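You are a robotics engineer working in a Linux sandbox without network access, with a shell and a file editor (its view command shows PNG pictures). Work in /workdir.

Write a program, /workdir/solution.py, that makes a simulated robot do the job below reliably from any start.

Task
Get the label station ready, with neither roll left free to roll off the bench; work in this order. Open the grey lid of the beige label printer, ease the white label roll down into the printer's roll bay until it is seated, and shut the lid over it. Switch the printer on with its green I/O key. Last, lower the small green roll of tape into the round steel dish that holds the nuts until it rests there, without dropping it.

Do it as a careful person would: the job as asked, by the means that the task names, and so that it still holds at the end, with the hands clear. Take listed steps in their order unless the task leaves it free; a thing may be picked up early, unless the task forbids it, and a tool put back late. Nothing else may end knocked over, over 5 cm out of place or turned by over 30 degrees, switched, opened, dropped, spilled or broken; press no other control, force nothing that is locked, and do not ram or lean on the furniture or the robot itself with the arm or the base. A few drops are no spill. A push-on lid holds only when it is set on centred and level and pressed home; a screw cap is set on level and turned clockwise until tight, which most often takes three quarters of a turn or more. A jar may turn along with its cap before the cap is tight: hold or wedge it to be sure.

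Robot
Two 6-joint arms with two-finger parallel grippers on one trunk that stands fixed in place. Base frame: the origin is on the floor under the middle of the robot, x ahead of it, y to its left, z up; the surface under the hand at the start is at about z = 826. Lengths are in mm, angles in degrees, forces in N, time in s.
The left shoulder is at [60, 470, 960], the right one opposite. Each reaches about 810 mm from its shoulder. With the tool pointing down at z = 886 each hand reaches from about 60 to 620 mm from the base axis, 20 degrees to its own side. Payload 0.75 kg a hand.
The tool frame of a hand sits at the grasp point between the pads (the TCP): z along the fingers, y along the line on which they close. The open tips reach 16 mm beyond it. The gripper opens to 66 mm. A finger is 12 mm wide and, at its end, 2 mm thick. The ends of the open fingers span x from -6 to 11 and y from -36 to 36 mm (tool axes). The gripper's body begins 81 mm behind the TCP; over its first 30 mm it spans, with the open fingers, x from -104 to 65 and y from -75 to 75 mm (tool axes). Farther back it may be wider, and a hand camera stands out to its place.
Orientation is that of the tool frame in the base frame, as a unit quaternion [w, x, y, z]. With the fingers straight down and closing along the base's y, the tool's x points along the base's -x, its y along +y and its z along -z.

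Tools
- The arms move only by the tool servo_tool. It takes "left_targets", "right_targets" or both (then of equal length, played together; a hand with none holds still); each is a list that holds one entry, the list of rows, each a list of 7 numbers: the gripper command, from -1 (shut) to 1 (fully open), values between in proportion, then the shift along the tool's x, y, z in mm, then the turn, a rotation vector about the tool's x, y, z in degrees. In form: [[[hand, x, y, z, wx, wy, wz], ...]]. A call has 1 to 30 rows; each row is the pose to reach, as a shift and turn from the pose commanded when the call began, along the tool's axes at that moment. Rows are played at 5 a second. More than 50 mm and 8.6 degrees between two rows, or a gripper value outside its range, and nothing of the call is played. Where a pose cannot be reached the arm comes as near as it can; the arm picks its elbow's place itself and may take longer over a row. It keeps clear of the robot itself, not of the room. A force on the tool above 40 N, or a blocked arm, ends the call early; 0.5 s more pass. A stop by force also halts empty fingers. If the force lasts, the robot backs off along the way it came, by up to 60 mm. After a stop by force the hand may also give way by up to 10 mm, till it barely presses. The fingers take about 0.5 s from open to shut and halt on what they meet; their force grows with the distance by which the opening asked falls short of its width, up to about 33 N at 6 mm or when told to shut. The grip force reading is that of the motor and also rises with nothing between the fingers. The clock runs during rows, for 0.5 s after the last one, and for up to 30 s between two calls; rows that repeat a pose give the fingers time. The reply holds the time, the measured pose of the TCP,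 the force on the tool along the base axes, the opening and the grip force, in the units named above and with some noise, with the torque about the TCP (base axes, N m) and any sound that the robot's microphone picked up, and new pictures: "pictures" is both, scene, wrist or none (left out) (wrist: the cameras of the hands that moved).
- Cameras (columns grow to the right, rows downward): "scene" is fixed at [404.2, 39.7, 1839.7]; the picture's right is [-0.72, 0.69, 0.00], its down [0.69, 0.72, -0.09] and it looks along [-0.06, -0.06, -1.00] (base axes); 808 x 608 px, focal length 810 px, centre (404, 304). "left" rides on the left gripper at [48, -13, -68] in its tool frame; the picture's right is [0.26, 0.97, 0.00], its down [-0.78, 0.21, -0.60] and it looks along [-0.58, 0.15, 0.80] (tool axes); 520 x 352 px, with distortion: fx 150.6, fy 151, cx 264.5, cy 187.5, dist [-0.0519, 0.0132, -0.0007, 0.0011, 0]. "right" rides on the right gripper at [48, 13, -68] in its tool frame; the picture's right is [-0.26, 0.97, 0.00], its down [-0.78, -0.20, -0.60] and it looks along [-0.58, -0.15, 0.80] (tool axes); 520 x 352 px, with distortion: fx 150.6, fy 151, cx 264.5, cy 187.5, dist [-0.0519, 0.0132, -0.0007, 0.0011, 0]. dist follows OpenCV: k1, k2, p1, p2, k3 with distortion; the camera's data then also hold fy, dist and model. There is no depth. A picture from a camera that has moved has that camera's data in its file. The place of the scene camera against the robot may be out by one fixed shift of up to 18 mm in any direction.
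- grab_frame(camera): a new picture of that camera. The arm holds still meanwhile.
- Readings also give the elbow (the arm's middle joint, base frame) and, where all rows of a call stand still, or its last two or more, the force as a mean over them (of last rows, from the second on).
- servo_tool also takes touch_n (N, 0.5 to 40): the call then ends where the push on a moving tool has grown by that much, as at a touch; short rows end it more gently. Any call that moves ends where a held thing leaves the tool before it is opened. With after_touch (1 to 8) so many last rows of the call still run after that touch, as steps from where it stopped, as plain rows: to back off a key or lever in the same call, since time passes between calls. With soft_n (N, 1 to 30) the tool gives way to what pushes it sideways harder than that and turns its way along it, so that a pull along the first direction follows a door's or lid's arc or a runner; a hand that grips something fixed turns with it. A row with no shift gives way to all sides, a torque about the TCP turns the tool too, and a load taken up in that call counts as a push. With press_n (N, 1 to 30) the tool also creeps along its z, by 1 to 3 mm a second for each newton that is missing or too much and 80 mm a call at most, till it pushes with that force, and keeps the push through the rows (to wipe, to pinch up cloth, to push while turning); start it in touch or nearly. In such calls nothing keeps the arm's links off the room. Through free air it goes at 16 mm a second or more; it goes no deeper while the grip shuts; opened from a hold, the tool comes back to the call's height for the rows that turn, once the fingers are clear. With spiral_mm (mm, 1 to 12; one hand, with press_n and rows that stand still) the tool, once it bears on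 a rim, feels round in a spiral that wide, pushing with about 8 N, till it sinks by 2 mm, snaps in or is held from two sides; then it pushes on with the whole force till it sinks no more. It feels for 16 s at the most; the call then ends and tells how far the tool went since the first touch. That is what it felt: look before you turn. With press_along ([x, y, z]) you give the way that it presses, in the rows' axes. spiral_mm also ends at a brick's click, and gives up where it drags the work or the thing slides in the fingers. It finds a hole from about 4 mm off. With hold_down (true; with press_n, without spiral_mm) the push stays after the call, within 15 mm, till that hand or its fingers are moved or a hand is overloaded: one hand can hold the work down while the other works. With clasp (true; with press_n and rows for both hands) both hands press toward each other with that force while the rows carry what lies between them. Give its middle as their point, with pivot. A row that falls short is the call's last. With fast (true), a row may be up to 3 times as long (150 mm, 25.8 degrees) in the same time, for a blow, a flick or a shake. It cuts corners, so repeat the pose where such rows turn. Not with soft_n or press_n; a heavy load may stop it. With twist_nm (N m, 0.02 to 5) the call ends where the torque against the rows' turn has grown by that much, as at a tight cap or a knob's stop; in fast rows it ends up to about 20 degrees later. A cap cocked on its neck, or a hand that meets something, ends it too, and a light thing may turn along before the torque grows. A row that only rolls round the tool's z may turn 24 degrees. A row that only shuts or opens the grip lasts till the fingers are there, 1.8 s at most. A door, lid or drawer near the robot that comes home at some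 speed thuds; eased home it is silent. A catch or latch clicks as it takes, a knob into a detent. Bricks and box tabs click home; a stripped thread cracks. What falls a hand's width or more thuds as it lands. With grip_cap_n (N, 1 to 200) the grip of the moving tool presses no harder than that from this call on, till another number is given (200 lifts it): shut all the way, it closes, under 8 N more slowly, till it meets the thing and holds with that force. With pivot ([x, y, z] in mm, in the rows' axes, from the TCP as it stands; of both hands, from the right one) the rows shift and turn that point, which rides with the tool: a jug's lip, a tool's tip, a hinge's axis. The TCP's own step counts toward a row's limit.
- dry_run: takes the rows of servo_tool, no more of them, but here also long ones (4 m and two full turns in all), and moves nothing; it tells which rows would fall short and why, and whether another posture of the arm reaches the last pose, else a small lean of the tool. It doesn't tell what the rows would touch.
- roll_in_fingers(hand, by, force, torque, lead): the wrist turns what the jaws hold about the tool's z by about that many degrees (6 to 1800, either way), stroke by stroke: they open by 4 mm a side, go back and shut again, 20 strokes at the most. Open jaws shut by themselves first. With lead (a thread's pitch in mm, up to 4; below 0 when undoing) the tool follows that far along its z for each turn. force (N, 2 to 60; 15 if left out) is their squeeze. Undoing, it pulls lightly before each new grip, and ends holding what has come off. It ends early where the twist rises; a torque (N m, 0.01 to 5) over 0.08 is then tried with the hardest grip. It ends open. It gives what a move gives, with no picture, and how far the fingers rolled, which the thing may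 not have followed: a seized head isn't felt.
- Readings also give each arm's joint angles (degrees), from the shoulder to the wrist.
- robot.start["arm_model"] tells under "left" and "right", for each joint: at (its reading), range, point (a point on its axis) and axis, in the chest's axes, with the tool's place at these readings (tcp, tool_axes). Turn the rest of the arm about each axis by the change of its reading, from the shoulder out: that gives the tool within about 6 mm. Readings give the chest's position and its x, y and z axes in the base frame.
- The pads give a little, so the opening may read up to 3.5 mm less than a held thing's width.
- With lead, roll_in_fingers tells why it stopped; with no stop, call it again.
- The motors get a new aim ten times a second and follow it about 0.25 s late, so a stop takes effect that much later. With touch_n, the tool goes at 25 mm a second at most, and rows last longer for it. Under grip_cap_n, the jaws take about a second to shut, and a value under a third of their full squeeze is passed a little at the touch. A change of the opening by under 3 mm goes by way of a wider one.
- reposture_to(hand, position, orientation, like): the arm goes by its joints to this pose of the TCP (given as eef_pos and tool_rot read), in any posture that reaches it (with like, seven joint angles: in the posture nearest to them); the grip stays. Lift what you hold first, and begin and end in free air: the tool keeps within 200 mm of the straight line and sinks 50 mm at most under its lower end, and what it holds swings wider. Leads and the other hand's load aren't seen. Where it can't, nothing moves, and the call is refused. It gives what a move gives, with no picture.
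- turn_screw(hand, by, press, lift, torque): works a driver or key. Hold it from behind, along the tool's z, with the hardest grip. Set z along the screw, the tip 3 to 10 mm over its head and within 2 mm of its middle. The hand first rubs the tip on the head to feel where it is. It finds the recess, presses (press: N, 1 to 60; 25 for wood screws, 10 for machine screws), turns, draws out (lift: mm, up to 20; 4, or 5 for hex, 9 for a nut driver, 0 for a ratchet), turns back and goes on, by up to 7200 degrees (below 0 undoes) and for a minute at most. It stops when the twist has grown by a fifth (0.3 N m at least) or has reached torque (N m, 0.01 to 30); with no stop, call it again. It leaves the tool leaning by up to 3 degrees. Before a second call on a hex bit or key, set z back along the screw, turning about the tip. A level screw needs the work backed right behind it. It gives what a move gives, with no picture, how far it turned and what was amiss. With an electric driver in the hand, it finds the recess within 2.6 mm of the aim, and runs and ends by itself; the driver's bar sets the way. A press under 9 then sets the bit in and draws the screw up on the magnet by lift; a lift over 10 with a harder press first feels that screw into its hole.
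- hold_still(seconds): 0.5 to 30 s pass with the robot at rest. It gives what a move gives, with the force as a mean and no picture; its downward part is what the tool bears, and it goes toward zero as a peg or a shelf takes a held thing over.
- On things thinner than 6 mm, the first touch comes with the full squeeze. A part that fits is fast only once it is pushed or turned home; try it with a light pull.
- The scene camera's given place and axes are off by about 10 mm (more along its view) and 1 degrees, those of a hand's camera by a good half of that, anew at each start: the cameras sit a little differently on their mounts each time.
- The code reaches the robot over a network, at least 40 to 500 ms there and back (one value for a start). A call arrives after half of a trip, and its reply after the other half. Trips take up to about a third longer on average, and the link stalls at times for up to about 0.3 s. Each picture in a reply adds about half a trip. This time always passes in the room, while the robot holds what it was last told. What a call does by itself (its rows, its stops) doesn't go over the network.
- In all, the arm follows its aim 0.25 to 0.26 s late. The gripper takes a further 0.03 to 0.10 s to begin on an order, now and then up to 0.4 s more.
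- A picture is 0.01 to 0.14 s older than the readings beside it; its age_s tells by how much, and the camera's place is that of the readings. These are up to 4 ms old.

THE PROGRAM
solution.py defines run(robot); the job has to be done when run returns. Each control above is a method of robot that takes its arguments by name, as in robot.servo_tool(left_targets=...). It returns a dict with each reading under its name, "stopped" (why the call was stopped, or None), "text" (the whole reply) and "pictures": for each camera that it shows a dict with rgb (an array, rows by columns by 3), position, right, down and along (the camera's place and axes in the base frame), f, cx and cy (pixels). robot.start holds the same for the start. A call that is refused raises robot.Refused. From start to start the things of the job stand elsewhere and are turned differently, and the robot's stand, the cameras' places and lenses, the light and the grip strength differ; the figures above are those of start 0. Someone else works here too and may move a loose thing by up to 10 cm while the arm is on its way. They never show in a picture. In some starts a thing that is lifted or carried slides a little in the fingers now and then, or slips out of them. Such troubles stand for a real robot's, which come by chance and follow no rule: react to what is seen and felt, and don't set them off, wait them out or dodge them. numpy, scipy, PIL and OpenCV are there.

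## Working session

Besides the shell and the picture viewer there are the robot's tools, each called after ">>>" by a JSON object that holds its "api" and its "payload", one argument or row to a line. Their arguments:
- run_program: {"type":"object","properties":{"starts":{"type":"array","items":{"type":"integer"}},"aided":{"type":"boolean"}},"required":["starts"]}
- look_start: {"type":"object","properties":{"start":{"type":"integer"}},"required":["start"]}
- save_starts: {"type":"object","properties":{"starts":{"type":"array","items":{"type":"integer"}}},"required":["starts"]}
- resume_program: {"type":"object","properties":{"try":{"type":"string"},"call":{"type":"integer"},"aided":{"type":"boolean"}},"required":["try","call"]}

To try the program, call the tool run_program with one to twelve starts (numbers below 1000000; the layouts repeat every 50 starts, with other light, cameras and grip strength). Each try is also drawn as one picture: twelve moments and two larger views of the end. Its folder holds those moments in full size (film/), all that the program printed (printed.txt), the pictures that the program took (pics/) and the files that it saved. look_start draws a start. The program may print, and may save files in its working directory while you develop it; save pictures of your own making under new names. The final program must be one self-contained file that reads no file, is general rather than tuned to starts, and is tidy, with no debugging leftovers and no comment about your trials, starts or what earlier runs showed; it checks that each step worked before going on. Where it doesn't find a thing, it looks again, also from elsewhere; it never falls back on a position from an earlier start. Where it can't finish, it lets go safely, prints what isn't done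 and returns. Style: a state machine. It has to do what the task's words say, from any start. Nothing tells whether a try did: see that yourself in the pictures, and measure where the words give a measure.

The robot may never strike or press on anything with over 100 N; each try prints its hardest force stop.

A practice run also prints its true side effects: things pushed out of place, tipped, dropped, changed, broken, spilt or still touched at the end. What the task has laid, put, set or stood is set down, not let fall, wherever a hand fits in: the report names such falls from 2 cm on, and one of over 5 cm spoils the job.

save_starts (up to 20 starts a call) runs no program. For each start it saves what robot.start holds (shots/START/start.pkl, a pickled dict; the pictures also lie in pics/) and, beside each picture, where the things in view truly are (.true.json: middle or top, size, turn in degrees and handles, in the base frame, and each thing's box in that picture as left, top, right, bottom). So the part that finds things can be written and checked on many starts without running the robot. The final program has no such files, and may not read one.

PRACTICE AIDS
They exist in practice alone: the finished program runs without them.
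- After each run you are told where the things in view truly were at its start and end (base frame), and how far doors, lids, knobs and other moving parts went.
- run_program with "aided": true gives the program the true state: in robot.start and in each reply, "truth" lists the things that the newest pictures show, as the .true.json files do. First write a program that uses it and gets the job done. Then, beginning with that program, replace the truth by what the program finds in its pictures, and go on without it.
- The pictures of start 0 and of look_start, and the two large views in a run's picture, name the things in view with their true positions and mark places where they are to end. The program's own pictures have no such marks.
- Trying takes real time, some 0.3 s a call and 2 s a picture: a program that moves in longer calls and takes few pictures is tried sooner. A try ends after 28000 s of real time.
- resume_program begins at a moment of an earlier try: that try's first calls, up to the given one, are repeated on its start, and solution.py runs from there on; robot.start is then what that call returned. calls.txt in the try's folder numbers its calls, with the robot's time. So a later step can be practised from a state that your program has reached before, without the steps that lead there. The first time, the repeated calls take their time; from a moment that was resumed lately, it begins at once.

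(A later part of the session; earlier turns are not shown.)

View /workdir/dev/c.jpg

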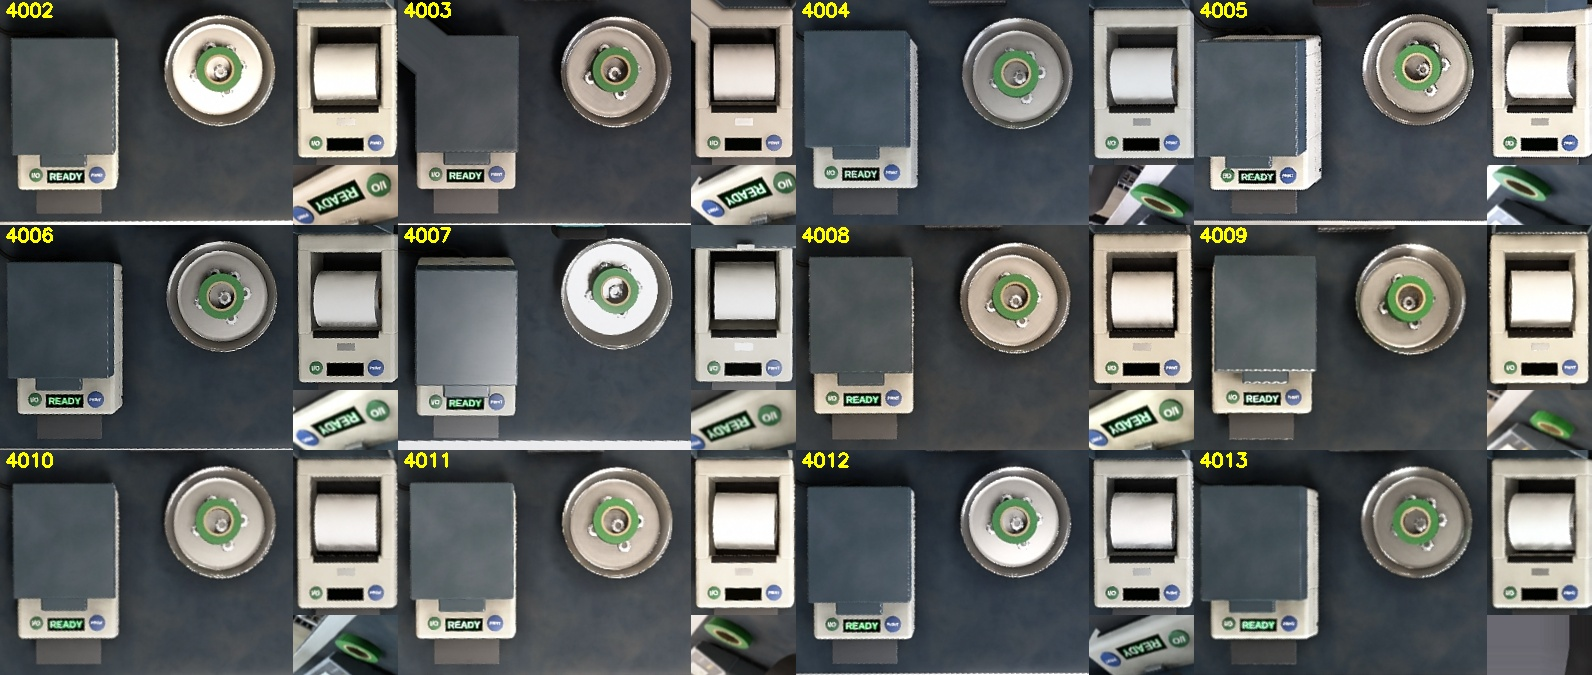

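>>> {"api": "run_program", "payload": {
  "starts": [4014,4015,4016,4017,4018,4019,4020,4021,4022,4023,4024,4025]
}}

```text
start 4014: the program ran to its end; ended at 416 s after 183 calls; force stops 0; side effects: none; picture: runs/051_start4014/film.png
truly, at the start (base frame, mm): printer lid middle [457.0, 95.0, 928.0], turned to -0.0 degrees (shut 0.0, open 105.0); label roll middle [304.0, -169.0, 864.0], turned 43.0 degrees; printer power key middle [355.0, 135.0, 901.0], slid to -0.0 (shut 0.0, open 2.0); insulating tape middle [419.0, -260.0, 835.0], turned -137.0 degrees; parts dish top [490.0, -110.0, 840.0], turned -90.0 degrees; print key middle [355.0, 55.0, 901.0], slid to -0.0 (shut 0.0, open 2.0); label printer middle [417.0, 95.0, 864.0], turned -90.0 degrees; nut middle [460.0, -122.0, 844.0], turned 25.0 degrees; nut middle [482.0, -80.0, 844.0], turned -21.0 degrees; nut middle [488.0, -113.0, 844.0], turned 2.0 degrees; nut middle [494.0, -141.0, 844.0], turned -90.0 degrees; steel parts dish middle [490.0, -110.0, 847.0], turned -90.0 degrees; nut middle [516.0, -126.0, 844.0], turned -67.0 degrees; nut middle [520.0, -99.0, 844.0], turned -44.0 degrees; label printer plug middle [585.0, 263.0, 906.0], turned 0.0 degrees; label printer cord middle [559.0, 187.0, 836.0]
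truly, at the end (base frame, mm): printer lid middle [457.0, 95.0, 928.0], turned to -0.0 degrees (shut 0.0, open 105.0); printer's roll bay top [458.0, 95.0, 838.0], turned -90.0 degrees; printer power key middle [355.0, 135.0, 901.0], slid to -0.0 (shut 0.0, open 2.0); insulating tape middle [491.0, -110.0, 857.0], turned -122.0 degrees; parts dish top [490.0, -110.0, 840.0], turned -90.0 degrees; scale power key middle [322.0, -560.0, 869.0], slid to -0.0 (shut 0.0, open 2.0); tare key middle [322.0, -600.0, 869.0], slid to -0.0 (shut 0.0, open 2.0); parts scale middle [425.0, -485.0, 863.0], turned -90.0 degrees
truly, parts that move: printer lid turns from 0 (shut) to 105 (open) degrees: -0 at the start, -0 to 93.6 on the way, -0 at the end; printer power key slides from 0 (shut) to 2 (open) mm: -0 at the start, -0 to 1.5 on the way, -0 at the end; print key slides from 0 (shut) to 2 (open) mm: -0 at the start, -0 to -0 on the way, -0 at the end; scale power key slides from 0 (shut) to 2 (open) mm: -0 at the start, -0 to -0 on the way, -0 at the end; tare key slides from 0 (shut) to 2 (open) mm: -0 at the start, -0 to -0 on the way, -0 at the end; scanner trigger slides from 0 (shut) to 4 (open) mm: -0 at the start, -0 to -0 on the way, -0 at the end; left bench drawer slides from 0 (shut) to 360 (open) mm: 0 at the start, 0 to 0 on the way, 0 at the end
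The label station is ready.

start 4015: the program ran to its end; ended at 390 s after 171 calls; force stops 0; side effects: none; picture: runs/051_start4015/film.png
truly, at the start (base frame, mm): printer lid middle [457.0, 45.0, 928.0], turned to -0.0 degrees (shut 0.0, open 105.0); label roll middle [353.0, -132.0, 864.0], turned -167.0 degrees; printer power key middle [355.0, 85.0, 901.0], slid to -0.0 (shut 0.0, open 2.0); insulating tape middle [499.0, -320.0, 835.0], turned 9.0 degrees; parts dish top [490.0, -160.0, 840.0], turned -90.0 degrees; print key middle [355.0, 5.0, 901.0], slid to -0.0 (shut 0.0, open 2.0); label printer middle [417.0, 45.0, 864.0], turned -90.0 degrees; nut middle [460.0, -172.0, 844.0], turned 25.0 degrees; nut middle [488.0, -163.0, 844.0], turned 2.0 degrees; nut middle [494.0, -191.0, 844.0], turned -90.0 degrees; nut middle [482.0, -130.0, 844.0], turned -21.0 degrees; steel parts dish middle [490.0, -160.0, 847.0], turned -90.0 degrees; nut middle [516.0, -176.0, 844.0], turned -67.0 degrees; nut middle [520.0, -149.0, 844.0], turned -44.0 degrees; label printer plug middle [585.0, 213.0, 906.0], turned 0.0 degrees; label printer cord middle [559.0, 137.0, 836.0]
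truly, at the end (base frame, mm): printer lid middle [457.0, 45.0, 928.0], turned to -0.0 degrees (shut 0.0, open 105.0); printer's roll bay top [458.0, 45.0, 838.0], turned -90.0 degrees; printer power key middle [355.0, 85.0, 901.0], slid to -0.0 (shut 0.0, open 2.0); insulating tape middle [490.0, -161.0, 857.0], turned 12.0 degrees; parts dish top [490.0, -160.0, 840.0], turned -90.0 degrees; scale power key middle [322.0, -610.0, 869.0], slid to -0.0 (shut 0.0, open 2.0); tare key middle [322.0, -650.0, 869.0], slid to -0.0 (shut 0.0, open 2.0); parts scale middle [425.0, -535.0, 863.0], turned -90.0 degrees
truly, parts that move: printer lid turns from 0 (shut) to 105 (open) degrees: -0 at the start, -0 to 94.1 on the way, -0 at the end; printer power key slides from 0 (shut) to 2 (open) mm: -0 at the start, -0 to 0.9 on the way, -0 at the end; print key slides from 0 (shut) to 2 (open) mm: -0 at the start, -0 to -0 on the way, -0 at the end; scale power key slides from 0 (shut) to 2 (open) mm: -0 at the start, -0 to -0 on the way, -0 at the end; tare key slides from 0 (shut) to 2 (open) mm: -0 at the start, -0 to -0 on the way, -0 at the end; scanner trigger slides from 0 (shut) to 4 (open) mm: -0 at the start, -0 to -0 on the way, -0 at the end; left bench drawer slides from 0 (shut) to 360 (open) mm: 0 at the start, 0 to 0 on the way, 0 at the end
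The label station is ready.

start 4016: the program ran to its end; ended at 435 s after 178 calls; force stops 0; side effects: none; picture: runs/051_start4016/film.png
truly, at the start (base frame, mm): printer lid middle [507.0, 145.0, 928.0], turned to -0.0 degrees (shut 0.0, open 105.0); label roll middle [339.0, -29.0, 864.0], turned 95.0 degrees; printer power key middle [405.0, 185.0, 901.0], slid to -0.0 (shut 0.0, open 2.0); insulating tape middle [413.0, -180.0, 835.0], turned -106.0 degrees; parts dish top [540.0, -60.0, 840.0], turned -90.0 degrees; print key middle [405.0, 105.0, 901.0], slid to -0.0 (shut 0.0, open 2.0); label printer middle [467.0, 145.0, 864.0], turned -90.0 degrees; nut middle [510.0, -72.0, 844.0], turned 25.0 degrees; nut middle [538.0, -63.0, 844.0], turned 2.0 degrees; nut middle [532.0, -30.0, 844.0], turned -21.0 degrees; nut middle [544.0, -91.0, 844.0], turned -90.0 degrees; steel parts dish middle [540.0, -60.0, 847.0], turned -90.0 degrees; label printer plug middle [635.0, 313.0, 906.0], turned 0.0 degrees; nut middle [566.0, -76.0, 844.0], turned -67.0 degrees; nut middle [570.0, -49.0, 844.0], turned -44.0 degrees
truly, at the end (base frame, mm): printer lid middle [507.0, 145.0, 928.0], turned to -0.0 degrees (shut 0.0, open 105.0); printer's roll bay top [507.0, 145.0, 838.0], turned -90.0 degrees; printer power key middle [405.0, 185.0, 901.0], slid to -0.0 (shut 0.0, open 2.0); insulating tape middle [542.0, -59.0, 857.0], turned -58.0 degrees; parts dish top [540.0, -60.0, 840.0], turned -90.0 degrees; scale power key middle [372.0, -510.0, 869.0], slid to -0.0 (shut 0.0, open 2.0); tare key middle [372.0, -550.0, 869.0], slid to -0.0 (shut 0.0, open 2.0); parts scale middle [475.0, -435.0, 863.0], turned -90.0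 degrees
truly, parts that move: printer lid turns from 0 (shut) to 105 (open) degrees: -0 at the start, -0 to 93.7 on the way, -0 at the end; printer power key slides from 0 (shut) to 2 (open) mm: -0 at the start, -0 to 1.5 on the way, -0 at the end; print key slides from 0 (shut) to 2 (open) mm: -0 at the start, -0 to -0 on the way, -0 at the end; scale power key slides from 0 (shut) to 2 (open) mm: -0 at the start, -0 to -0 on the way, -0 at the end; tare key slides from 0 (shut) to 2 (open) mm: -0 at the start, -0 to -0 on the way, -0 at the end; scanner trigger slides from 0 (shut) to 4 (open) mm: -0 at the start, -0 to -0 on the way, -0 at the end; left bench drawer slides from 0 (shut) to 360 (open) mm: 0 at the start, 0 to 0 on the way, 0 at the end; right bench drawer slides from 0 (shut) to 360 (open) mm: 0 at the start, 0 to 0 on the way, 0 at the end
A thing is not where it was; looking again.
The label station is ready.

start 4017: the program ran to its end; ended at 517 s after 204 calls; force stops 0; side effects: none; picture: runs/051_start4017/film.png
truly, at the start (base frame, mm): printer lid middle [407.0, 95.0, 928.0], turned to -0.0 degrees (shut 0.0, open 105.0); label roll middle [236.0, -65.0, 864.0], turned -84.0 degrees; printer power key middle [305.0, 135.0, 901.0], slid to -0.0 (shut 0.0, open 2.0); insulating tape middle [261.0, -179.0, 835.0], turned 167.0 degrees; parts dish top [440.0, -110.0, 840.0], turned -90.0 degrees; print key middle [305.0, 55.0, 901.0], slid to -0.0 (shut 0.0, open 2.0); label printer middle [367.0, 95.0, 864.0], turned -90.0 degrees; nut middle [410.0, -122.0, 844.0], turned 25.0 degrees; nut middle [438.0, -113.0, 844.0], turned 2.0 degrees; nut middle [432.0, -80.0, 844.0], turned -21.0 degrees; nut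 middle [444.0, -141.0, 844.0], turned -90.0 degrees; steel parts dish middle [440.0, -110.0, 847.0], turned -90.0 degrees; nut middle [466.0, -126.0, 844.0], turned -67.0 degrees; nut middle [470.0, -99.0, 844.0], turned -44.0 degrees; label printer plug middle [535.0, 263.0, 906.0], turned 0.0 degrees; barcode scanner middle [588.0, -40.0, 922.0], turned -90.0 degrees
truly, at the end (base frame, mm): printer lid middle [407.0, 95.0, 928.0], turned to -0.0 degrees (shut 0.0, open 105.0); printer's roll bay top [408.0, 95.0, 838.0], turned -90.0 degrees; printer power key middle [305.0, 135.0, 901.0], slid to -0.0 (shut 0.0, open 2.0); insulating tape middle [442.0, -110.0, 857.0], turned -177.0 degrees; parts dish top [440.0, -110.0, 840.0], turned -90.0 degrees; scale power key middle [272.0, -560.0, 869.0], slid to -0.0 (shut 0.0, open 2.0); tare key middle [272.0, -600.0, 869.0], slid to -0.0 (shut 0.0, open 2.0); parts scale middle [375.0, -485.0, 863.0], turned -90.0 degrees
truly, parts that move: printer lid turns from 0 (shut) to 105 (open) degrees: -0 at the start, -0 to 93.8 on the way, -0 at the end; printer power key slides from 0 (shut) to 2 (open) mm: -0 at the start, -0 to 1.5 on the way, -0 at the end; print key slides from 0 (shut) to 2 (open) mm: -0 at the start, -0 to -0 on the way, -0 at the end; scale power key slides from 0 (shut) to 2 (open) mm: -0 at the start, -0 to -0 on the way, -0 at the end; tare key slides from 0 (shut) to 2 (open) mm: -0 at the start, -0 to -0 on the way, -0 at the end; scanner trigger slides from 0 (shut) to 4 (open) mm: -0 at the start, -0 to -0 on the way, -0 at the end; left bench drawer slides from 0 (shut) to 360 (open) mm: 0 at the start, 0 to 0 on the way, 0 at the end
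open_lid: the lid is not where it was
The label station is ready.

start 4018: the program ran to its end; ended at 493 s after 198 calls; force stops 0; side effects: none; picture: runs/051_start4018/film.png
truly, at the start (base frame, mm): printer lid middle [457.0, 45.0, 928.0], turned to -0.0 degrees (shut 0.0, open 105.0); label roll middle [285.0, -162.0, 864.0], turned -177.0 degrees; printer power key middle [355.0, 85.0, 901.0], slid to -0.0 (shut 0.0, open 2.0); insulating tape middle [527.0, -322.0, 835.0], turned -1.0 degrees; parts dish top [490.0, -160.0, 840.0], turned -90.0 degrees; print key middle [355.0, 5.0, 901.0], slid to -0.0 (shut 0.0, open 2.0); nut middle [460.0, -172.0, 844.0], turned 25.0 degrees; nut middle [488.0, -163.0, 844.0], turned 2.0 degrees; nut middle [494.0, -191.0, 844.0], turned -90.0 degrees; nut middle [482.0, -130.0, 844.0], turned -21.0 degrees; steel parts dish middle [490.0, -160.0, 847.0], turned -90.0 degrees; nut middle [516.0, -176.0, 844.0], turned -67.0 degrees; nut middle [520.0, -149.0, 844.0], turned -44.0 degrees; label printer middle [417.0, 45.0, 864.0], turned -90.0 degrees; barcode scanner middle [638.0, -90.0, 922.0], turned -90.0 degrees
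truly, at the end (base frame, mm): printer lid middle [457.0, 45.0, 928.0], turned to -0.0 degrees (shut 0.0, open 105.0); printer's roll bay top [458.0, 45.0, 838.0], turned -90.0 degrees; printer power key middle [355.0, 85.0, 901.0], slid to -0.0 (shut 0.0, open 2.0); insulating tape middle [492.0, -160.0, 857.0], turned -9.0 degrees; parts dish top [491.0, -161.0, 840.0], turned -89.0 degrees; scale power key middle [322.0, -610.0, 869.0], slid to -0.0 (shut 0.0, open 2.0); tare key middle [322.0, -650.0, 869.0], slid to -0.0 (shut 0.0, open 2.0); parts scale middle [425.0, -535.0, 863.0], turned -90.0 degrees
truly, parts that move: printer lid turns from 0 (shut) to 105 (open) degrees: -0 at the start, -0 to 93.1 on the way, -0 at the end; printer power key slides from 0 (shut) to 2 (open) mm: -0 at the start, -0 to 1.5 on the way, -0 at the end; print key slides from 0 (shut) to 2 (open) mm: -0 at the start, -0 to -0 on the way, -0 at the end; scale power key slides from 0 (shut) to 2 (open) mm: -0 at the start, -0 to -0 on the way, -0 at the end; tare key slides from 0 (shut) to 2 (open) mm: -0 at the start, -0 to -0 on the way, -0 at the end; scanner trigger slides from 0 (shut) to 4 (open) mm: -0 at the start, -0 to -0 on the way, -0 at the end; left bench drawer slides from 0 (shut) to 360 (open) mm: 0 at the start, 0 to 0 on the way, 0 at the end
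A thing is not where it was; looking again.
The label station is ready.

start 4019: the program ran to its end; ended at 363 s after 136 calls; force stops 0; side effects: none; picture: runs/051_start4019/film.png
truly, at the start (base frame, mm): printer lid middle [507.0, 95.0, 928.0], turned to -0.0 degrees (shut 0.0, open 105.0); label roll middle [353.0, -167.0, 864.0], turned -69.0 degrees; printer power key middle [405.0, 135.0, 901.0], slid to -0.0 (shut 0.0, open 2.0); insulating tape middle [445.0, -282.0, 835.0], turned -156.0 degrees; parts dish top [540.0, -110.0, 840.0], turned -90.0 degrees; print key middle [405.0, 55.0, 901.0], slid to -0.0 (shut 0.0, open 2.0); nut middle [510.0, -122.0, 844.0], turned 25.0 degrees; nut middle [532.0, -80.0, 844.0], turned -21.0 degrees; nut middle [538.0, -113.0, 844.0], turned 2.0 degrees; nut middle [544.0, -141.0, 844.0], turned -90.0 degrees; label printer middle [467.0, 95.0, 864.0], turned -90.0 degrees; steel parts dish middle [540.0, -110.0, 847.0], turned -90.0 degrees; nut middle [566.0, -126.0, 844.0], turned -67.0 degrees; nut middle [570.0, -99.0, 844.0], turned -44.0 degrees
truly, at the end (base frame, mm): printer lid middle [507.0, 95.0, 928.0], turned to -0.0 degrees (shut 0.0, open 105.0); printer's roll bay top [508.0, 95.0, 838.0], turned -90.0 degrees; printer power key middle [405.0, 135.0, 901.0], slid to -0.0 (shut 0.0, open 2.0); insulating tape middle [542.0, -109.0, 857.0], turned -124.0 degrees; parts dish top [540.0, -110.0, 840.0], turned -90.0 degrees; scale power key middle [372.0, -560.0, 869.0], slid to -0.0 (shut 0.0, open 2.0); tare key middle [372.0, -600.0, 869.0], slid to -0.0 (shut 0.0, open 2.0); parts scale middle [475.0, -485.0, 863.0], turned -90.0 degrees
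truly, parts that move: printer lid turns from 0 (shut) to 105 (open) degrees: -0 at the start, -0 to 92.9 on the way, -0 at the end; printer power key slides from 0 (shut) to 2 (open) mm: -0 at the start, -0 to 1.5 on the way, -0 at the end; print key slides from 0 (shut) to 2 (open) mm: -0 at the start, -0 to -0 on the way, -0 at the end; scale power key slides from 0 (shut) to 2 (open) mm: -0 at the start, -0 to -0 on the way, -0 at the end; tare key slides from 0 (shut) to 2 (open) mm: -0 at the start, -0 to -0 on the way, -0 at the end; scanner trigger slides from 0 (shut) to 4 (open) mm: -0 at the start, -0 to -0 on the way, -0 at the end; left bench drawer slides from 0 (shut) to 360 (open) mm: 0 at the start, 0 to 0 on the way, 0 at the end
The label station is ready.

start 4020: the program ran to its end; ended at 421 s after 181 calls; force stops 0; side effects: none; picture: runs/051_start4020/film.png
truly, at the start (base frame, mm): printer lid middle [457.0, 95.0, 928.0], turned to -0.0 degrees (shut 0.0, open 105.0); label roll middle [349.0, -90.0, 864.0], turned -148.0 degrees; printer power key middle [355.0, 135.0, 901.0], slid to -0.0 (shut 0.0, open 2.0); insulating tape middle [444.0, -252.0, 835.0], turned -98.0 degrees; parts dish top [490.0, -110.0, 840.0], turned -90.0 degrees; print key middle [355.0, 55.0, 901.0], slid to -0.0 (shut 0.0, open 2.0); nut middle [460.0, -122.0, 844.0], turned 25.0 degrees; nut middle [488.0, -113.0, 844.0], turned 2.0 degrees; nut middle [482.0, -80.0, 844.0], turned -21.0 degrees; nut middle [494.0, -141.0, 844.0], turned -90.0 degrees; steel parts dish middle [490.0, -110.0, 847.0], turned -90.0 degrees; nut middle [516.0, -126.0, 844.0], turned -67.0 degrees; nut middle [520.0, -99.0, 844.0], turned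 -44.0 degrees; label printer middle [417.0, 95.0, 864.0], turned -90.0 degrees
truly, at the end (base frame, mm): printer lid middle [457.0, 95.0, 928.0], turned to -0.0 degrees (shut 0.0, open 105.0); printer's roll bay top [458.0, 95.0, 838.0], turned -90.0 degrees; printer power key middle [355.0, 135.0, 901.0], slid to -0.0 (shut 0.0, open 2.0); insulating tape middle [491.0, -109.0, 857.0], turned -101.0 degrees; parts dish top [490.0, -110.0, 840.0], turned -90.0 degrees; scale power key middle [322.0, -560.0, 869.0], slid to -0.0 (shut 0.0, open 2.0); tare key middle [322.0, -600.0, 869.0], slid to -0.0 (shut 0.0, open 2.0); parts scale middle [425.0, -485.0, 863.0], turned -90.0 degrees
truly, parts that move: printer lid turns from 0 (shut) to 105 (open) degrees: -0 at the start, -0 to 93.2 on the way, -0 at the end; printer power key slides from 0 (shut) to 2 (open) mm: -0 at the start, -0 to 1.5 on the way, -0 at the end; print key slides from 0 (shut) to 2 (open) mm: -0 at the start, -0 to -0 on the way, -0 at the end; scale power key slides from 0 (shut) to 2 (open) mm: -0 at the start, -0 to -0 on the way, -0 at the end; tare key slides from 0 (shut) to 2 (open) mm: -0 at the start, -0 to -0 on the way, -0 at the end; scanner trigger slides from 0 (shut) to 4 (open) mm: -0 at the start, -0 to -0 on the way, -0 at the end; left bench drawer slides from 0 (shut) to 360 (open) mm: 0 at the start, 0 to 0 on the way, 0 at the end
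The label station is ready.

start 4021: the program ran to its end; ended at 449 s after 194 calls; force stops 0; side effects: none; picture: runs/051_start4021/film.png
truly, at the start (base frame, mm): printer lid middle [407.0, 145.0, 928.0], turned to -0.0 degrees (shut 0.0, open 105.0); label roll middle [245.0, -66.0, 864.0], turned -168.0 degrees; printer power key middle [305.0, 185.0, 901.0], slid to -0.0 (shut 0.0, open 2.0); insulating tape middle [268.0, -205.0, 835.0], turned 39.0 degrees; parts dish top [440.0, -60.0, 840.0], turned -90.0 degrees; print key middle [305.0, 105.0, 901.0], slid to -0.0 (shut 0.0, open 2.0); label printer middle [367.0, 145.0, 864.0], turned -90.0 degrees; nut middle [410.0, -72.0, 844.0], turned 25.0 degrees; nut middle [438.0, -63.0, 844.0], turned 2.0 degrees; nut middle [444.0, -91.0, 844.0], turned -90.0 degrees; nut middle [432.0, -30.0, 844.0], turned -21.0 degrees; steel parts dish middle [440.0, -60.0, 847.0], turned -90.0 degrees; nut middle [466.0, -76.0, 844.0], turned -67.0 degrees; nut middle [470.0, -49.0, 844.0], turned -44.0 degrees; label printer plug middle [535.0, 313.0, 906.0], turned 0.0 degrees; barcode scanner middle [588.0, 10.0, 922.0], turned -90.0 degrees
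truly, at the end (base frame, mm): printer lid middle [407.0, 145.0, 928.0], turned to -0.0 degrees (shut 0.0, open 105.0); printer power key middle [305.0, 185.0, 901.0], slid to -0.0 (shut 0.0, open 2.0); insulating tape middle [443.0, -60.0, 857.0], turned 56.0 degrees; parts dish top [442.0, -60.0, 840.0], turned -90.0 degrees; scale power key middle [272.0, -510.0, 869.0], slid to -0.0 (shut 0.0, open 2.0); tare key middle [272.0, -550.0, 869.0], slid to -0.0 (shut 0.0, open 2.0); parts scale middle [375.0, -435.0, 863.0], turned -90.0 degrees; label printer plug middle [535.0, 313.0, 906.0], turned 0.0 degrees
truly, parts that move: printer lid turns from 0 (shut) to 105 (open) degrees: -0 at the start, -0 to 94.1 on the way, -0 at the end; printer power key slides from 0 (shut) to 2 (open) mm: -0 at the start, -0 to 1.5 on the way, -0 at the end; print key slides from 0 (shut) to 2 (open) mm: -0 at the start, -0 to -0 on the way, -0 at the end; scale power key slides from 0 (shut) to 2 (open) mm: -0 at the start, -0 to -0 on the way, -0 at the end; tare key slides from 0 (shut) to 2 (open) mm: -0 at the start, -0 to -0 on the way, -0 at the end; scanner trigger slides from 0 (shut) to 4 (open) mm: -0 at the start, -0 to -0 on the way, -0 at the end; left bench drawer slides from 0 (shut) to 360 (open) mm: 0 at the start, 0 to 0 on the way, 0 at the end; right bench drawer slides from 0 (shut) to 360 (open) mm: 0 at the start, 0 to 0 on the way, 0 at the end
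A thing is not where it was; looking again.
The label station is ready.

start 4022: the program ran to its end; ended at 376 s after 148 calls; force stops 0; side effects: none; picture: runs/051_start4022/film.png
truly, at the start (base frame, mm): printer lid middle [507.0, 95.0, 928.0], turned to -0.0 degrees (shut 0.0, open 105.0); label roll middle [336.0, -128.0, 864.0], turned 81.0 degrees; printer power key middle [405.0, 135.0, 901.0], slid to -0.0 (shut 0.0, open 2.0); insulating tape middle [503.0, -243.0, 835.0], turned 104.0 degrees; parts dish top [540.0, -110.0, 840.0], turned -90.0 degrees; print key middle [405.0, 55.0, 901.0], slid to -0.0 (shut 0.0, open 2.0); label printer middle [467.0, 95.0, 864.0], turned -90.0 degrees; nut middle [510.0, -122.0, 844.0], turned 25.0 degrees; nut middle [532.0, -80.0, 844.0], turned -21.0 degrees; nut middle [538.0, -113.0, 844.0], turned 2.0 degrees; nut middle [544.0, -141.0, 844.0], turned -90.0 degrees; steel parts dish middle [540.0, -110.0, 847.0], turned -90.0 degrees; nut middle [566.0, -126.0, 844.0], turned -67.0 degrees; nut middle [570.0, -99.0, 844.0], turned -44.0 degrees
truly, at the end (base frame, mm): printer lid middle [507.0, 95.0, 928.0], turned to -0.0 degrees (shut 0.0, open 105.0); printer's roll bay top [507.0, 95.0, 838.0], turned -90.0 degrees; printer power key middle [405.0, 135.0, 901.0], slid to -0.0 (shut 0.0, open 2.0); insulating tape middle [542.0, -108.0, 857.0], turned 104.0 degrees; parts dish top [540.0, -110.0, 840.0], turned -90.0 degrees; scale power key middle [372.0, -560.0, 869.0], slid to -0.0 (shut 0.0, open 2.0); tare key middle [372.0, -600.0, 869.0], slid to -0.0 (shut 0.0, open 2.0); parts scale middle [475.0, -485.0, 863.0], turned -90.0 degrees
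truly, parts that move: printer lid turns from 0 (shut) to 105 (open) degrees: -0 at the start, -0 to 93.4 on the way, -0 at the end; printer power key slides from 0 (shut) to 2 (open) mm: -0 at the start, -0 to 1.5 on the way, -0 at the end; print key slides from 0 (shut) to 2 (open) mm: -0 at the start, -0 to -0 on the way, -0 at the end; scale power key slides from 0 (shut) to 2 (open) mm: -0 at the start, -0 to -0 on the way, -0 at the end; tare key slides from 0 (shut) to 2 (open) mm: -0 at the start, -0 to -0 on the way, -0 at the end; left bench drawer slides from 0 (shut) to 360 (open) mm: 0 at the start, 0 to 0 on the way, 0 at the end; scanner trigger slides from 0 (shut) to 4 (open) mm: -0 at the start, -0 to -0 on the way, -0 at the end
The label station is ready.

start 4023: the program ran to its end; ended at 418 s after 177 calls; force stops 0; side effects: none; picture: runs/051_start4023/film.png
truly, at the start (base frame, mm): printer lid middle [407.0, 45.0, 928.0], turned to -0.0 degrees (shut 0.0, open 105.0); label roll middle [253.0, -266.0, 864.0], turned 11.0 degrees; printer power key middle [305.0, 85.0, 901.0], slid to -0.0 (shut 0.0, open 2.0); insulating tape middle [430.0, -323.0, 835.0], turned -110.0 degrees; parts dish top [440.0, -160.0, 840.0], turned -90.0 degrees; print key middle [305.0, 5.0, 901.0], slid to -0.0 (shut 0.0, open 2.0); nut middle [410.0, -172.0, 844.0], turned 25.0 degrees; nut middle [438.0, -163.0, 844.0], turned 2.0 degrees; nut middle [444.0, -191.0, 844.0], turned -90.0 degrees; nut middle [432.0, -130.0, 844.0], turned -21.0 degrees; steel parts dish middle [440.0, -160.0, 847.0], turned -90.0 degrees; nut middle [466.0, -176.0, 844.0], turned -67.0 degrees; nut middle [470.0, -149.0, 844.0], turned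 -44.0 degrees; barcode scanner middle [588.0, -90.0, 922.0], turned -90.0 degrees; label printer middle [367.0, 45.0, 864.0], turned -90.0 degrees; label printer plug middle [535.0, 213.0, 906.0], turned 0.0 degrees
truly, at the end (base frame, mm): printer lid middle [407.0, 45.0, 928.0], turned to -0.0 degrees (shut 0.0, open 105.0); printer's roll bay top [408.0, 45.0, 838.0], turned -90.0 degrees; printer power key middle [305.0, 85.0, 901.0], slid to -0.0 (shut 0.0, open 2.0); insulating tape middle [442.0, -160.0, 857.0], turned -117.0 degrees; parts dish top [440.0, -160.0, 840.0], turned -90.0 degrees; scale power key middle [272.0, -610.0, 869.0], slid to -0.0 (shut 0.0, open 2.0); tare key middle [272.0, -650.0, 869.0], slid to -0.0 (shut 0.0, open 2.0); parts scale middle [375.0, -535.0, 863.0], turned -90.0 degrees
truly, parts that move: printer lid turns from 0 (shut) to 105 (open) degrees: -0 at the start, -0 to 93.5 on the way, -0 at the end; printer power key slides from 0 (shut) to 2 (open) mm: -0 at the start, -0 to 1.5 on the way, -0 at the end; print key slides from 0 (shut) to 2 (open) mm: -0 at the start, -0 to -0 on the way, -0 at the end; scale power key slides from 0 (shut) to 2 (open) mm: -0 at the start, -0 to -0 on the way, -0 at the end; tare key slides from 0 (shut) to 2 (open) mm: -0 at the start, -0 to -0 on the way, -0 at the end; scanner trigger slides from 0 (shut) to 4 (open) mm: -0 at the start, -0 to -0 on the way, -0 at the end; left bench drawer slides from 0 (shut) to 360 (open) mm: 0 at the start, 0 to 0 on the way, 0 at the end
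A thing is not where it was; looking again.
The label station is ready.

start 4024: the program ran to its end; ended at 401 s after 163 calls; force stops 0; side effects: none; picture: runs/051_start4024/film.png
truly, at the start (base frame, mm): printer lid middle [457.0, 145.0, 928.0], turned to -0.0 degrees (shut 0.0, open 105.0); label roll middle [347.0, -154.0, 864.0], turned -179.0 degrees; printer power key middle [355.0, 185.0, 901.0], slid to -0.0 (shut 0.0, open 2.0); insulating tape middle [507.0, -194.0, 835.0], turned 145.0 degrees; parts dish top [490.0, -60.0, 840.0], turned -90.0 degrees; print key middle [355.0, 105.0, 901.0], slid to -0.0 (shut 0.0, open 2.0); label printer middle [417.0, 145.0, 864.0], turned -90.0 degrees; nut middle [460.0, -72.0, 844.0], turned 25.0 degrees; nut middle [488.0, -63.0, 844.0], turned 2.0 degrees; nut middle [482.0, -30.0, 844.0], turned -21.0 degrees; nut middle [494.0, -91.0, 844.0], turned -90.0 degrees; steel parts dish middle [490.0, -60.0, 847.0], turned -90.0 degrees; nut middle [516.0, -76.0, 844.0], turned -67.0 degrees; nut middle [520.0, -49.0, 844.0], turned -44.0 degrees; barcode scanner middle [638.0, 10.0, 922.0], turned -90.0 degrees
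truly, at the end (base frame, mm): printer lid middle [457.0, 145.0, 928.0], turned to -0.0 degrees (shut 0.0, open 105.0); printer's roll bay top [458.0, 145.0, 838.0], turned -90.0 degrees; printer power key middle [355.0, 185.0, 901.0], slid to -0.0 (shut 0.0, open 2.0); insulating tape middle [492.0, -57.0, 857.0], turned 142.0 degrees; parts dish top [490.0, -60.0, 840.0], turned -90.0 degrees; scale power key middle [322.0, -510.0, 869.0], slid to -0.0 (shut 0.0, open 2.0); tare key middle [322.0, -550.0, 869.0], slid to -0.0 (shut 0.0, open 2.0); parts scale middle [425.0, -435.0, 863.0], turned -90.0 degrees
truly, parts that move: printer lid turns from 0 (shut) to 105 (open) degrees: -0 at the start, -0 to 95.5 on the way, -0 at the end; printer power key slides from 0 (shut) to 2 (open) mm: -0 at the start, -0 to 1.5 on the way, -0 at the end; print key slides from 0 (shut) to 2 (open) mm: -0 at the start, -0 to -0 on the way, -0 at the end; scale power key slides from 0 (shut) to 2 (open) mm: -0 at the start, -0 to -0 on the way, -0 at the end; tare key slides from 0 (shut) to 2 (open) mm: -0 at the start, -0 to -0 on the way, -0 at the end; scanner trigger slides from 0 (shut) to 4 (open) mm: -0 at the start, -0 to -0 on the way, -0 at the end; left bench drawer slides from 0 (shut) to 360 (open) mm: 0 at the start, 0 to 0 on the way, 0 at the end
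A thing is not where it was; looking again.
The label station is ready.

start 4025: the program ran to its end; ended at 360 s after 156 calls; force stops 0; side effects: none; picture: runs/051_start4025/film.png
truly, at the start (base frame, mm): printer lid middle [407.0, 145.0, 928.0], turned to -0.0 degrees (shut 0.0, open 105.0); label roll middle [285.0, -55.0, 864.0], turned -11.0 degrees; printer's roll bay top [408.0, 145.0, 838.0], turned -90.0 degrees; printer power key middle [305.0, 185.0, 901.0], slid to -0.0 (shut 0.0, open 2.0); insulating tape middle [235.0, -174.0, 835.0], turned 123.0 degrees; parts dish top [440.0, -60.0, 840.0], turned -90.0 degrees; print key middle [305.0, 105.0, 901.0], slid to -0.0 (shut 0.0, open 2.0); scale power key middle [272.0, -510.0, 869.0], slid to -0.0 (shut 0.0, open 2.0); tare key middle [272.0, -550.0, 869.0], slid to -0.0 (shut 0.0, open 2.0); parts scale middle [375.0, -435.0, 863.0], turned -90.0 degrees; label printer middle [367.0, 145.0, 864.0], turned -90.0 degrees; nut middle [432.0, -30.0, 844.0], turned -21.0 degrees; nut middle [410.0, -72.0, 844.0], turned 25.0 degrees; label printer plug middle [535.0, 313.0, 906.0], turned 0.0 degrees; nut middle [438.0, -63.0, 844.0], turned 2.0 degrees; steel parts dish middle [440.0, -60.0, 847.0], turned -90.0 degrees
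truly, at the end (base frame, mm): printer lid middle [407.0, 145.0, 928.0], turned to -0.0 degrees (shut 0.0, open 105.0); printer power key middle [305.0, 185.0, 901.0], slid to -0.0 (shut 0.0, open 2.0); insulating tape middle [442.0, -58.0, 857.0], turned 155.0 degrees; parts dish top [440.0, -60.0, 840.0], turned -90.0 degrees; scale power key middle [272.0, -510.0, 869.0], slid to -0.0 (shut 0.0, open 2.0); tare key middle [272.0, -550.0, 869.0], slid to -0.0 (shut 0.0, open 2.0); parts scale middle [375.0, -435.0, 863.0], turned -90.0 degrees; label printer plug middle [535.0, 313.0, 906.0], turned 0.0 degrees
truly, parts that move: printer lid turns from 0 (shut) to 105 (open) degrees: -0 at the start, -0 to 93.1 on the way, -0 at the end; printer power key slides from 0 (shut) to 2 (open) mm: -0 at the start, -0 to 1.5 on the way, -0 at the end; print key slides from 0 (shut) to 2 (open) mm: -0 at the start, -0 to -0 on the way, -0 at the end; scale power key slides from 0 (shut) to 2 (open) mm: -0 at the start, -0 to -0 on the way, -0 at the end; tare key slides from 0 (shut) to 2 (open) mm: -0 at the start, -0 to -0 on the way, -0 at the end; come key slides from 0 (shut) to 2 (open) mm: -0 at the start, -0 to -0 on the way, -0 at the end; down key slides from 0 (shut) to 2 (open) mm: -0 at the start, -0 to -0 on the way, -0 at the end; remote power key slides from 0 (shut) to 2 (open) mm: -0 at the start, -0 to -0 on the way, -0 at the end
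A thing is not where it was; looking again.
The label station is ready.
```

```bash
cd /workdir && cat src/*.py | cmp - solution.py && cmp solution.py dev/final_e.py && python dev/lint.py; wc solution.py; python dev/ends.py 051
```

```text
unused top ['run'] twice []
unused methods []
unused attrs set()
dish_edges unused {'_eye'} shadows 
undefined set()
blank runs []
 1927 11093 89880 solution.py
```

View /workdir/dev/c.jpg

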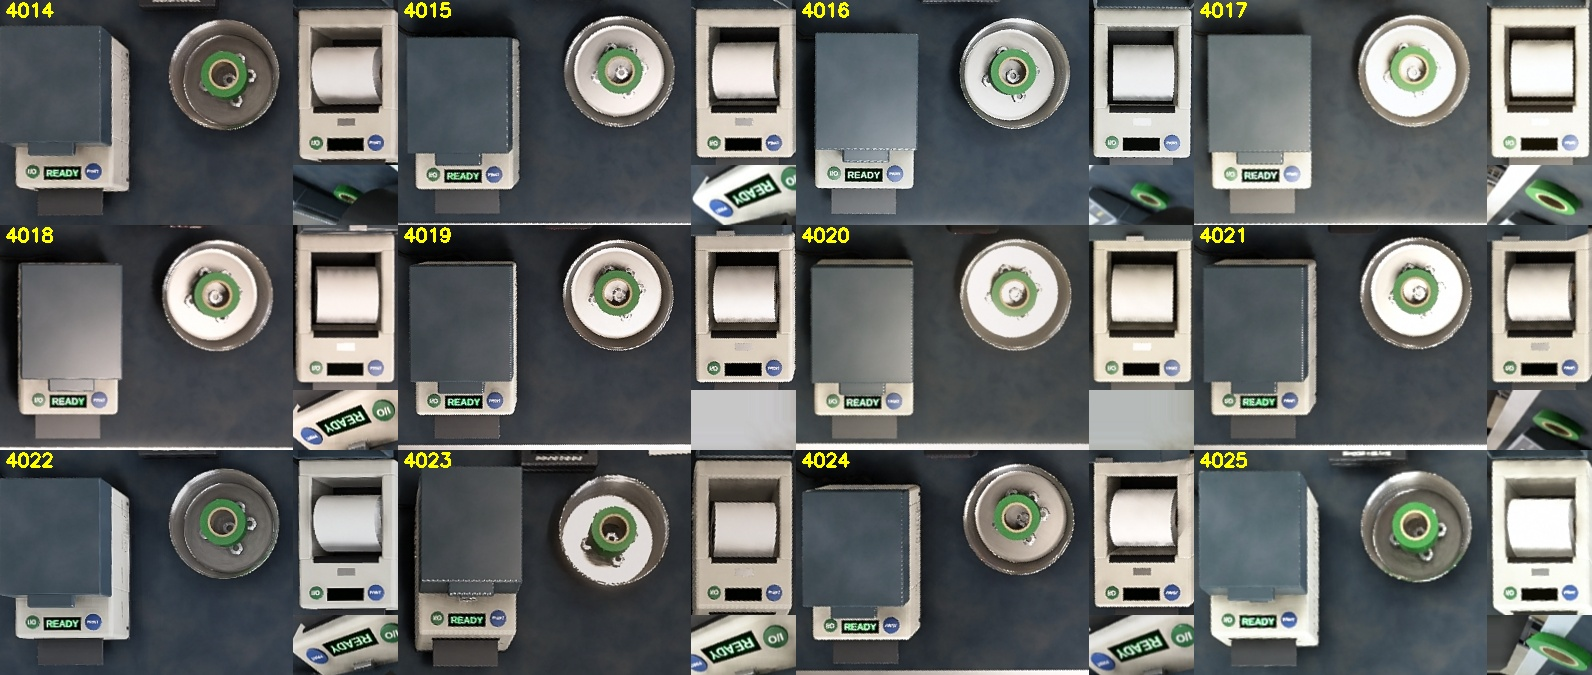

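```bash
cd /workdir && cat dev/ends.py; cat dev/L.py; ls runs/051_start4017 runs/051_start4017/pics; cat runs/051_start4017/printed.txt; cat runs/051_start4015/printed.txt
```

```text
exec(open('dev/L.py').read())
import os,re
ims=[]
for d in sorted(glob.glob(f'/workdir/runs/{sys.argv[1]}_start*'),key=lambda d:int(d.split('start')[-1])):
    run=d.split('/')[-1]
    if 'is ready' not in open(d+'/printed.txt').read(): continue
    names=sorted(f[:-4] for f in os.listdir(d+'/pics') if f.endswith('.png'))
    sc=[n for n in names if 'scene' in n]; v=View(pic(run,sc[-1])); P=find_printer(v,0)
    def rect(view,pose,xs,ys,k,z=0):
        g=np.stack(np.meshgrid(np.arange(ys[1],ys[0],-1/k),np.arange(xs[1],xs[0],-1/k)),-1)[...,::-1]
        return view.sample(view.project(pose(np.concatenate([g,np.full(g.shape[:2]+(1,),z)],-1))))[...,::-1].astype(np.uint8)
    top=rect(v,P,(-70,230),(-300,90),.75,-15)
    # the last picture in which the lid is open, and the hand's last picture of the display
    op=[n for n in sc if lid_raised(View(pic(run,n)),P)][-1]; bay=rect(View(pic(run,op)),P,(-30,190),(-70,70),.75)
    lf=[n for n in names if 'left' in n][-1]; h=cv2.imread(f'{d}/pics/{lf}.png').astype(np.float32)
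    g=cv2.GaussianBlur(((h[...,1]>150)&(h[...,1]-np.maximum(h[...,0],h[...,2])>35)).astype(np.float32),(0,0),12); y,x=np.unravel_index(g.argmax(),g.shape)
    disp=cv2.resize(cv2.getRectSubPix(h,(105,60),(float(x),float(y))),None,fx=1,fy=1).astype(np.uint8)
    side=np.vstack([bay[:165,:105],disp]); im=np.ascontiguousarray(np.hstack([top[:225],side]))
    cv2.putText(im,run.split('start')[1],(5,16),0,.6,(0,255,255),2); ims.append(im)
sheet(ims,4)
import glob,pickle,json,sys
for _f in sorted(glob.glob('/workdir/src/[0-8]*.py')): exec(compile(open(_f).read(),_f,'exec'))
np.set_printoptions(precision=2,suppress=True,linewidth=200)
def q2R(q): return Rotation.from_quat([q[1],q[2],q[3],q[0]]).as_matrix()
def truth(s):
    T={}
    for c in ['left','right','scene']:
        for t in json.load(open(f'/workdir/shots/{s}/pics/000_{c}.true.json'))['things']: T[t['name']]=t
    return T
def start(s): return pickle.load(open(f'/workdir/shots/{s}/start.pkl','rb'))
def toolpose(r,h): return Pose(r[h+'_eef_pos'],q2R(r[h+'_tool_rot']))
def draw(view,edges=None,s=2,gamma=.75,col=(0,0,255),label=None,box=None):
    o=(255*(view.rgb[:,:,::-1]/255.)**gamma).astype(np.uint8)
    o[view.hidden>0]=(o[view.hidden>0]*[1,.7,.7]).astype(np.uint8)
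    x0,y0,x1,y1=box or (0,0,o.shape[1],o.shape[0])
    o=cv2.warpAffine(o,np.array([[s,0,(.5-x0)*s-.5],[0,s,(.5-y0)*s-.5]]),(int((x1-x0)*s),int((y1-y0)*s)),flags=cv2.INTER_CUBIC)
    for e,c in zip(edges if isinstance(edges,list) else [edges],[col,(0,255,0),(255,0,255),(255,255,0)]):
        if e is None or not len(e): continue
        for p in (view.project(e.points if isinstance(e,Edges) else e)+.5-[x0,y0])*s-.5:
            if np.all(np.abs(p)<5000): cv2.circle(o,tuple(np.round(p*8).astype(int)),8,c,-1,cv2.LINE_AA,3)
    if label is not None: cv2.putText(o,str(label),(5,16),0,.5,(0,255,255),1)
    return o
def sheet(ims,cols,f='/workdir/dev/c.jpg'):
    h=max(i.shape[0] for i in ims); w=max(i.shape[1] for i in ims)
    ims=[cv2.copyMakeBorder(i,0,h-i.shape[0],0,w-i.shape[1],0) for i in ims]
    while len(ims)%cols: ims.append(ims[0]*0)
    cv2.imwrite(f,np.vstack([np.hstack(ims[i:i+cols]) for i in range(0,len(ims),cols)]))
def tview(r,h):
    v=View(r['pictures'][h]); v.pose=toolpose(r,h).inv()@v.pose; return v
def wview(r,h,mount):
    v=tview(r,h); t=toolpose(r,h); v.pose=t@mount@v.pose
    for hull in finger_hulls(r[h+'_finger_gap']): v.hide(t(hull),3)
    return v
class Replay:
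    """feeds logged replies to Arm objects"""
    def __init__(s,run,cal=True):
        s.log=pickle.load(open(f'/workdir/runs/{run}/log.pkl','rb')); s.start=s.log[0][2]
        s.arms={h:Arm(s,h) for h in('left','right')}
        for h,a in s.arms.items():
            if cal: a.calibrate([r['pictures'][h] for n,kw,r in s.log if n=='grab_frame' and kw['camera']==h][:4])
        s.T={}
    def grab_frame(s,camera): return s.cur
    def __iter__(s):
        for i,(n,kw,r) in enumerate(s.log):
            s.cur=r
            for k in r.get('truth') or []: s.T[k['name']]=k
            if 'left_eef_pos' in r:
                for h,a in s.arms.items():
                    before=a.joints; a.read(r); a.moved=np.where(np.abs(a.joints-before)>.2,np.sign(a.joints-before),getattr(a,'moved',np.zeros(6)))
                    if n=='reposture_to' and kw['hand']==h: a.command=Pose(kw['position'],q2R(kw['orientation']))
                    elif n=='servo_tool' and h+'_targets' in kw:
                        row=kw[h+'_targets'][0][-1]; a.command=a.command@Pose(row[1:4],turn(row[4:]))
                        if r['stopped']: a.command=a.read_pose
            yield i,n,kw,r
    def printer(s): return Pose(np.array(s.T['printer lid']['pivot'])-HINGE)
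def looks(run):
    """yields (i,state,camera,view,replay,printer) for all pictures after calibration"""
    import re
    c=pickle.load(open('/workdir/dev/cals.pkl','rb'))[run]; rp=Replay(run,False); P=Pose(*c['printer'])
    for h,(o,p,R) in c['arms'].items(): rp.arms[h].offsets=o; rp.arms[h].camera=Pose(p,R)
    st=[(int(k),n) for n,k in re.findall(r'== (\w+) \[(\d+)\]',open(f'/workdir/runs/{run}/diag.txt').read())]
    for i,n,kw,r in rp:
        s=[n_ for k,n_ in st if k<i]
        if n=='grab_frame' and s and s[-1]!='find_station':
            cam=kw['camera']
            if cam=='scene': v=View(r['pictures'][cam]); v.pose=Pose(*c['corr'])@v.pose
            else: v=rp.arms[cam].look()
            yield i,s[-1],cam,v,rp,P
def cal_runs(): return sorted(pickle.load(open('/workdir/dev/cals.pkl','rb')))
def mkview(rgb,hidden,focal,centre,dist,pose):
    v=View.__new__(View); v.rgb=rgb.astype(np.float32); v.hidden=hidden; v.focal=focal; v.centre=centre; v.dist=dist; v.pose=Pose(*pose); return v
def pic(run,name):
    d=json.load(open(f'/workdir/runs/{run}/pics/{name}.json')); d['rgb']=cv2.imread(f'/workdir/runs/{run}/pics/{name}.png')[:,:,::-1]; return d
runs/051_start4017:
calls.txt
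film
film.png
pics
printed.txt
solution.py

runs/051_start4017/pics:
000_left.json
000_left.png
000_right.json
000_right.png
000_scene.json
000_scene.png
007_scene.json
007_scene.png
011_left.json
011_left.png
014_left.json
014_left.png
017_left.json
017_left.png
019_left.json
019_left.png
022_left.json
022_left.png
027_right.json
027_right.png
034_right.json
034_right.png
038_right.json
038_right.png
041_right.json
041_right.png
045_right.json
045_right.png
048_scene.json
048_scene.png
049_scene.json
049_scene.png
059_left.json
059_left.png
061_left.json
061_left.png
072_scene.json
072_scene.png
076_left.json
076_left.png
078_left.json
078_left.png
081_left.json
081_left.png
088_scene.json
088_scene.png
095_left.json
095_left.png
098_left.json
098_left.png
102_left.json
102_left.png
109_scene.json
109_scene.png
114_right.json
114_right.png
116_right.json
116_right.png
118_right.json
118_right.png
124_right.json
124_right.png
129_right.json
129_right.png
135_scene.json
135_scene.png
143_left.json
143_left.png
145_left.json
145_left.png
147_left.json
147_left.png
153_left.json
153_left.png
160_left.json
160_left.png
167_left.json
167_left.png
174_left.json
174_left.png
177_scene.json
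177_scene.png
184_left.json
184_left.png
190_left.json
190_left.png
198_scene.json
198_scene.png
201_left.json
201_left.png
208_left.json
208_left.png
210_scene.json
210_scene.png
214_right.json
214_right.png
216_right.json
216_right.png
218_right.json
218_right.png
222_right.json
222_right.png
226_right.json
226_right.png
235_scene.json
235_scene.png
open_lid: the lid is not where it was
The label station is ready.
The label station is ready.
```

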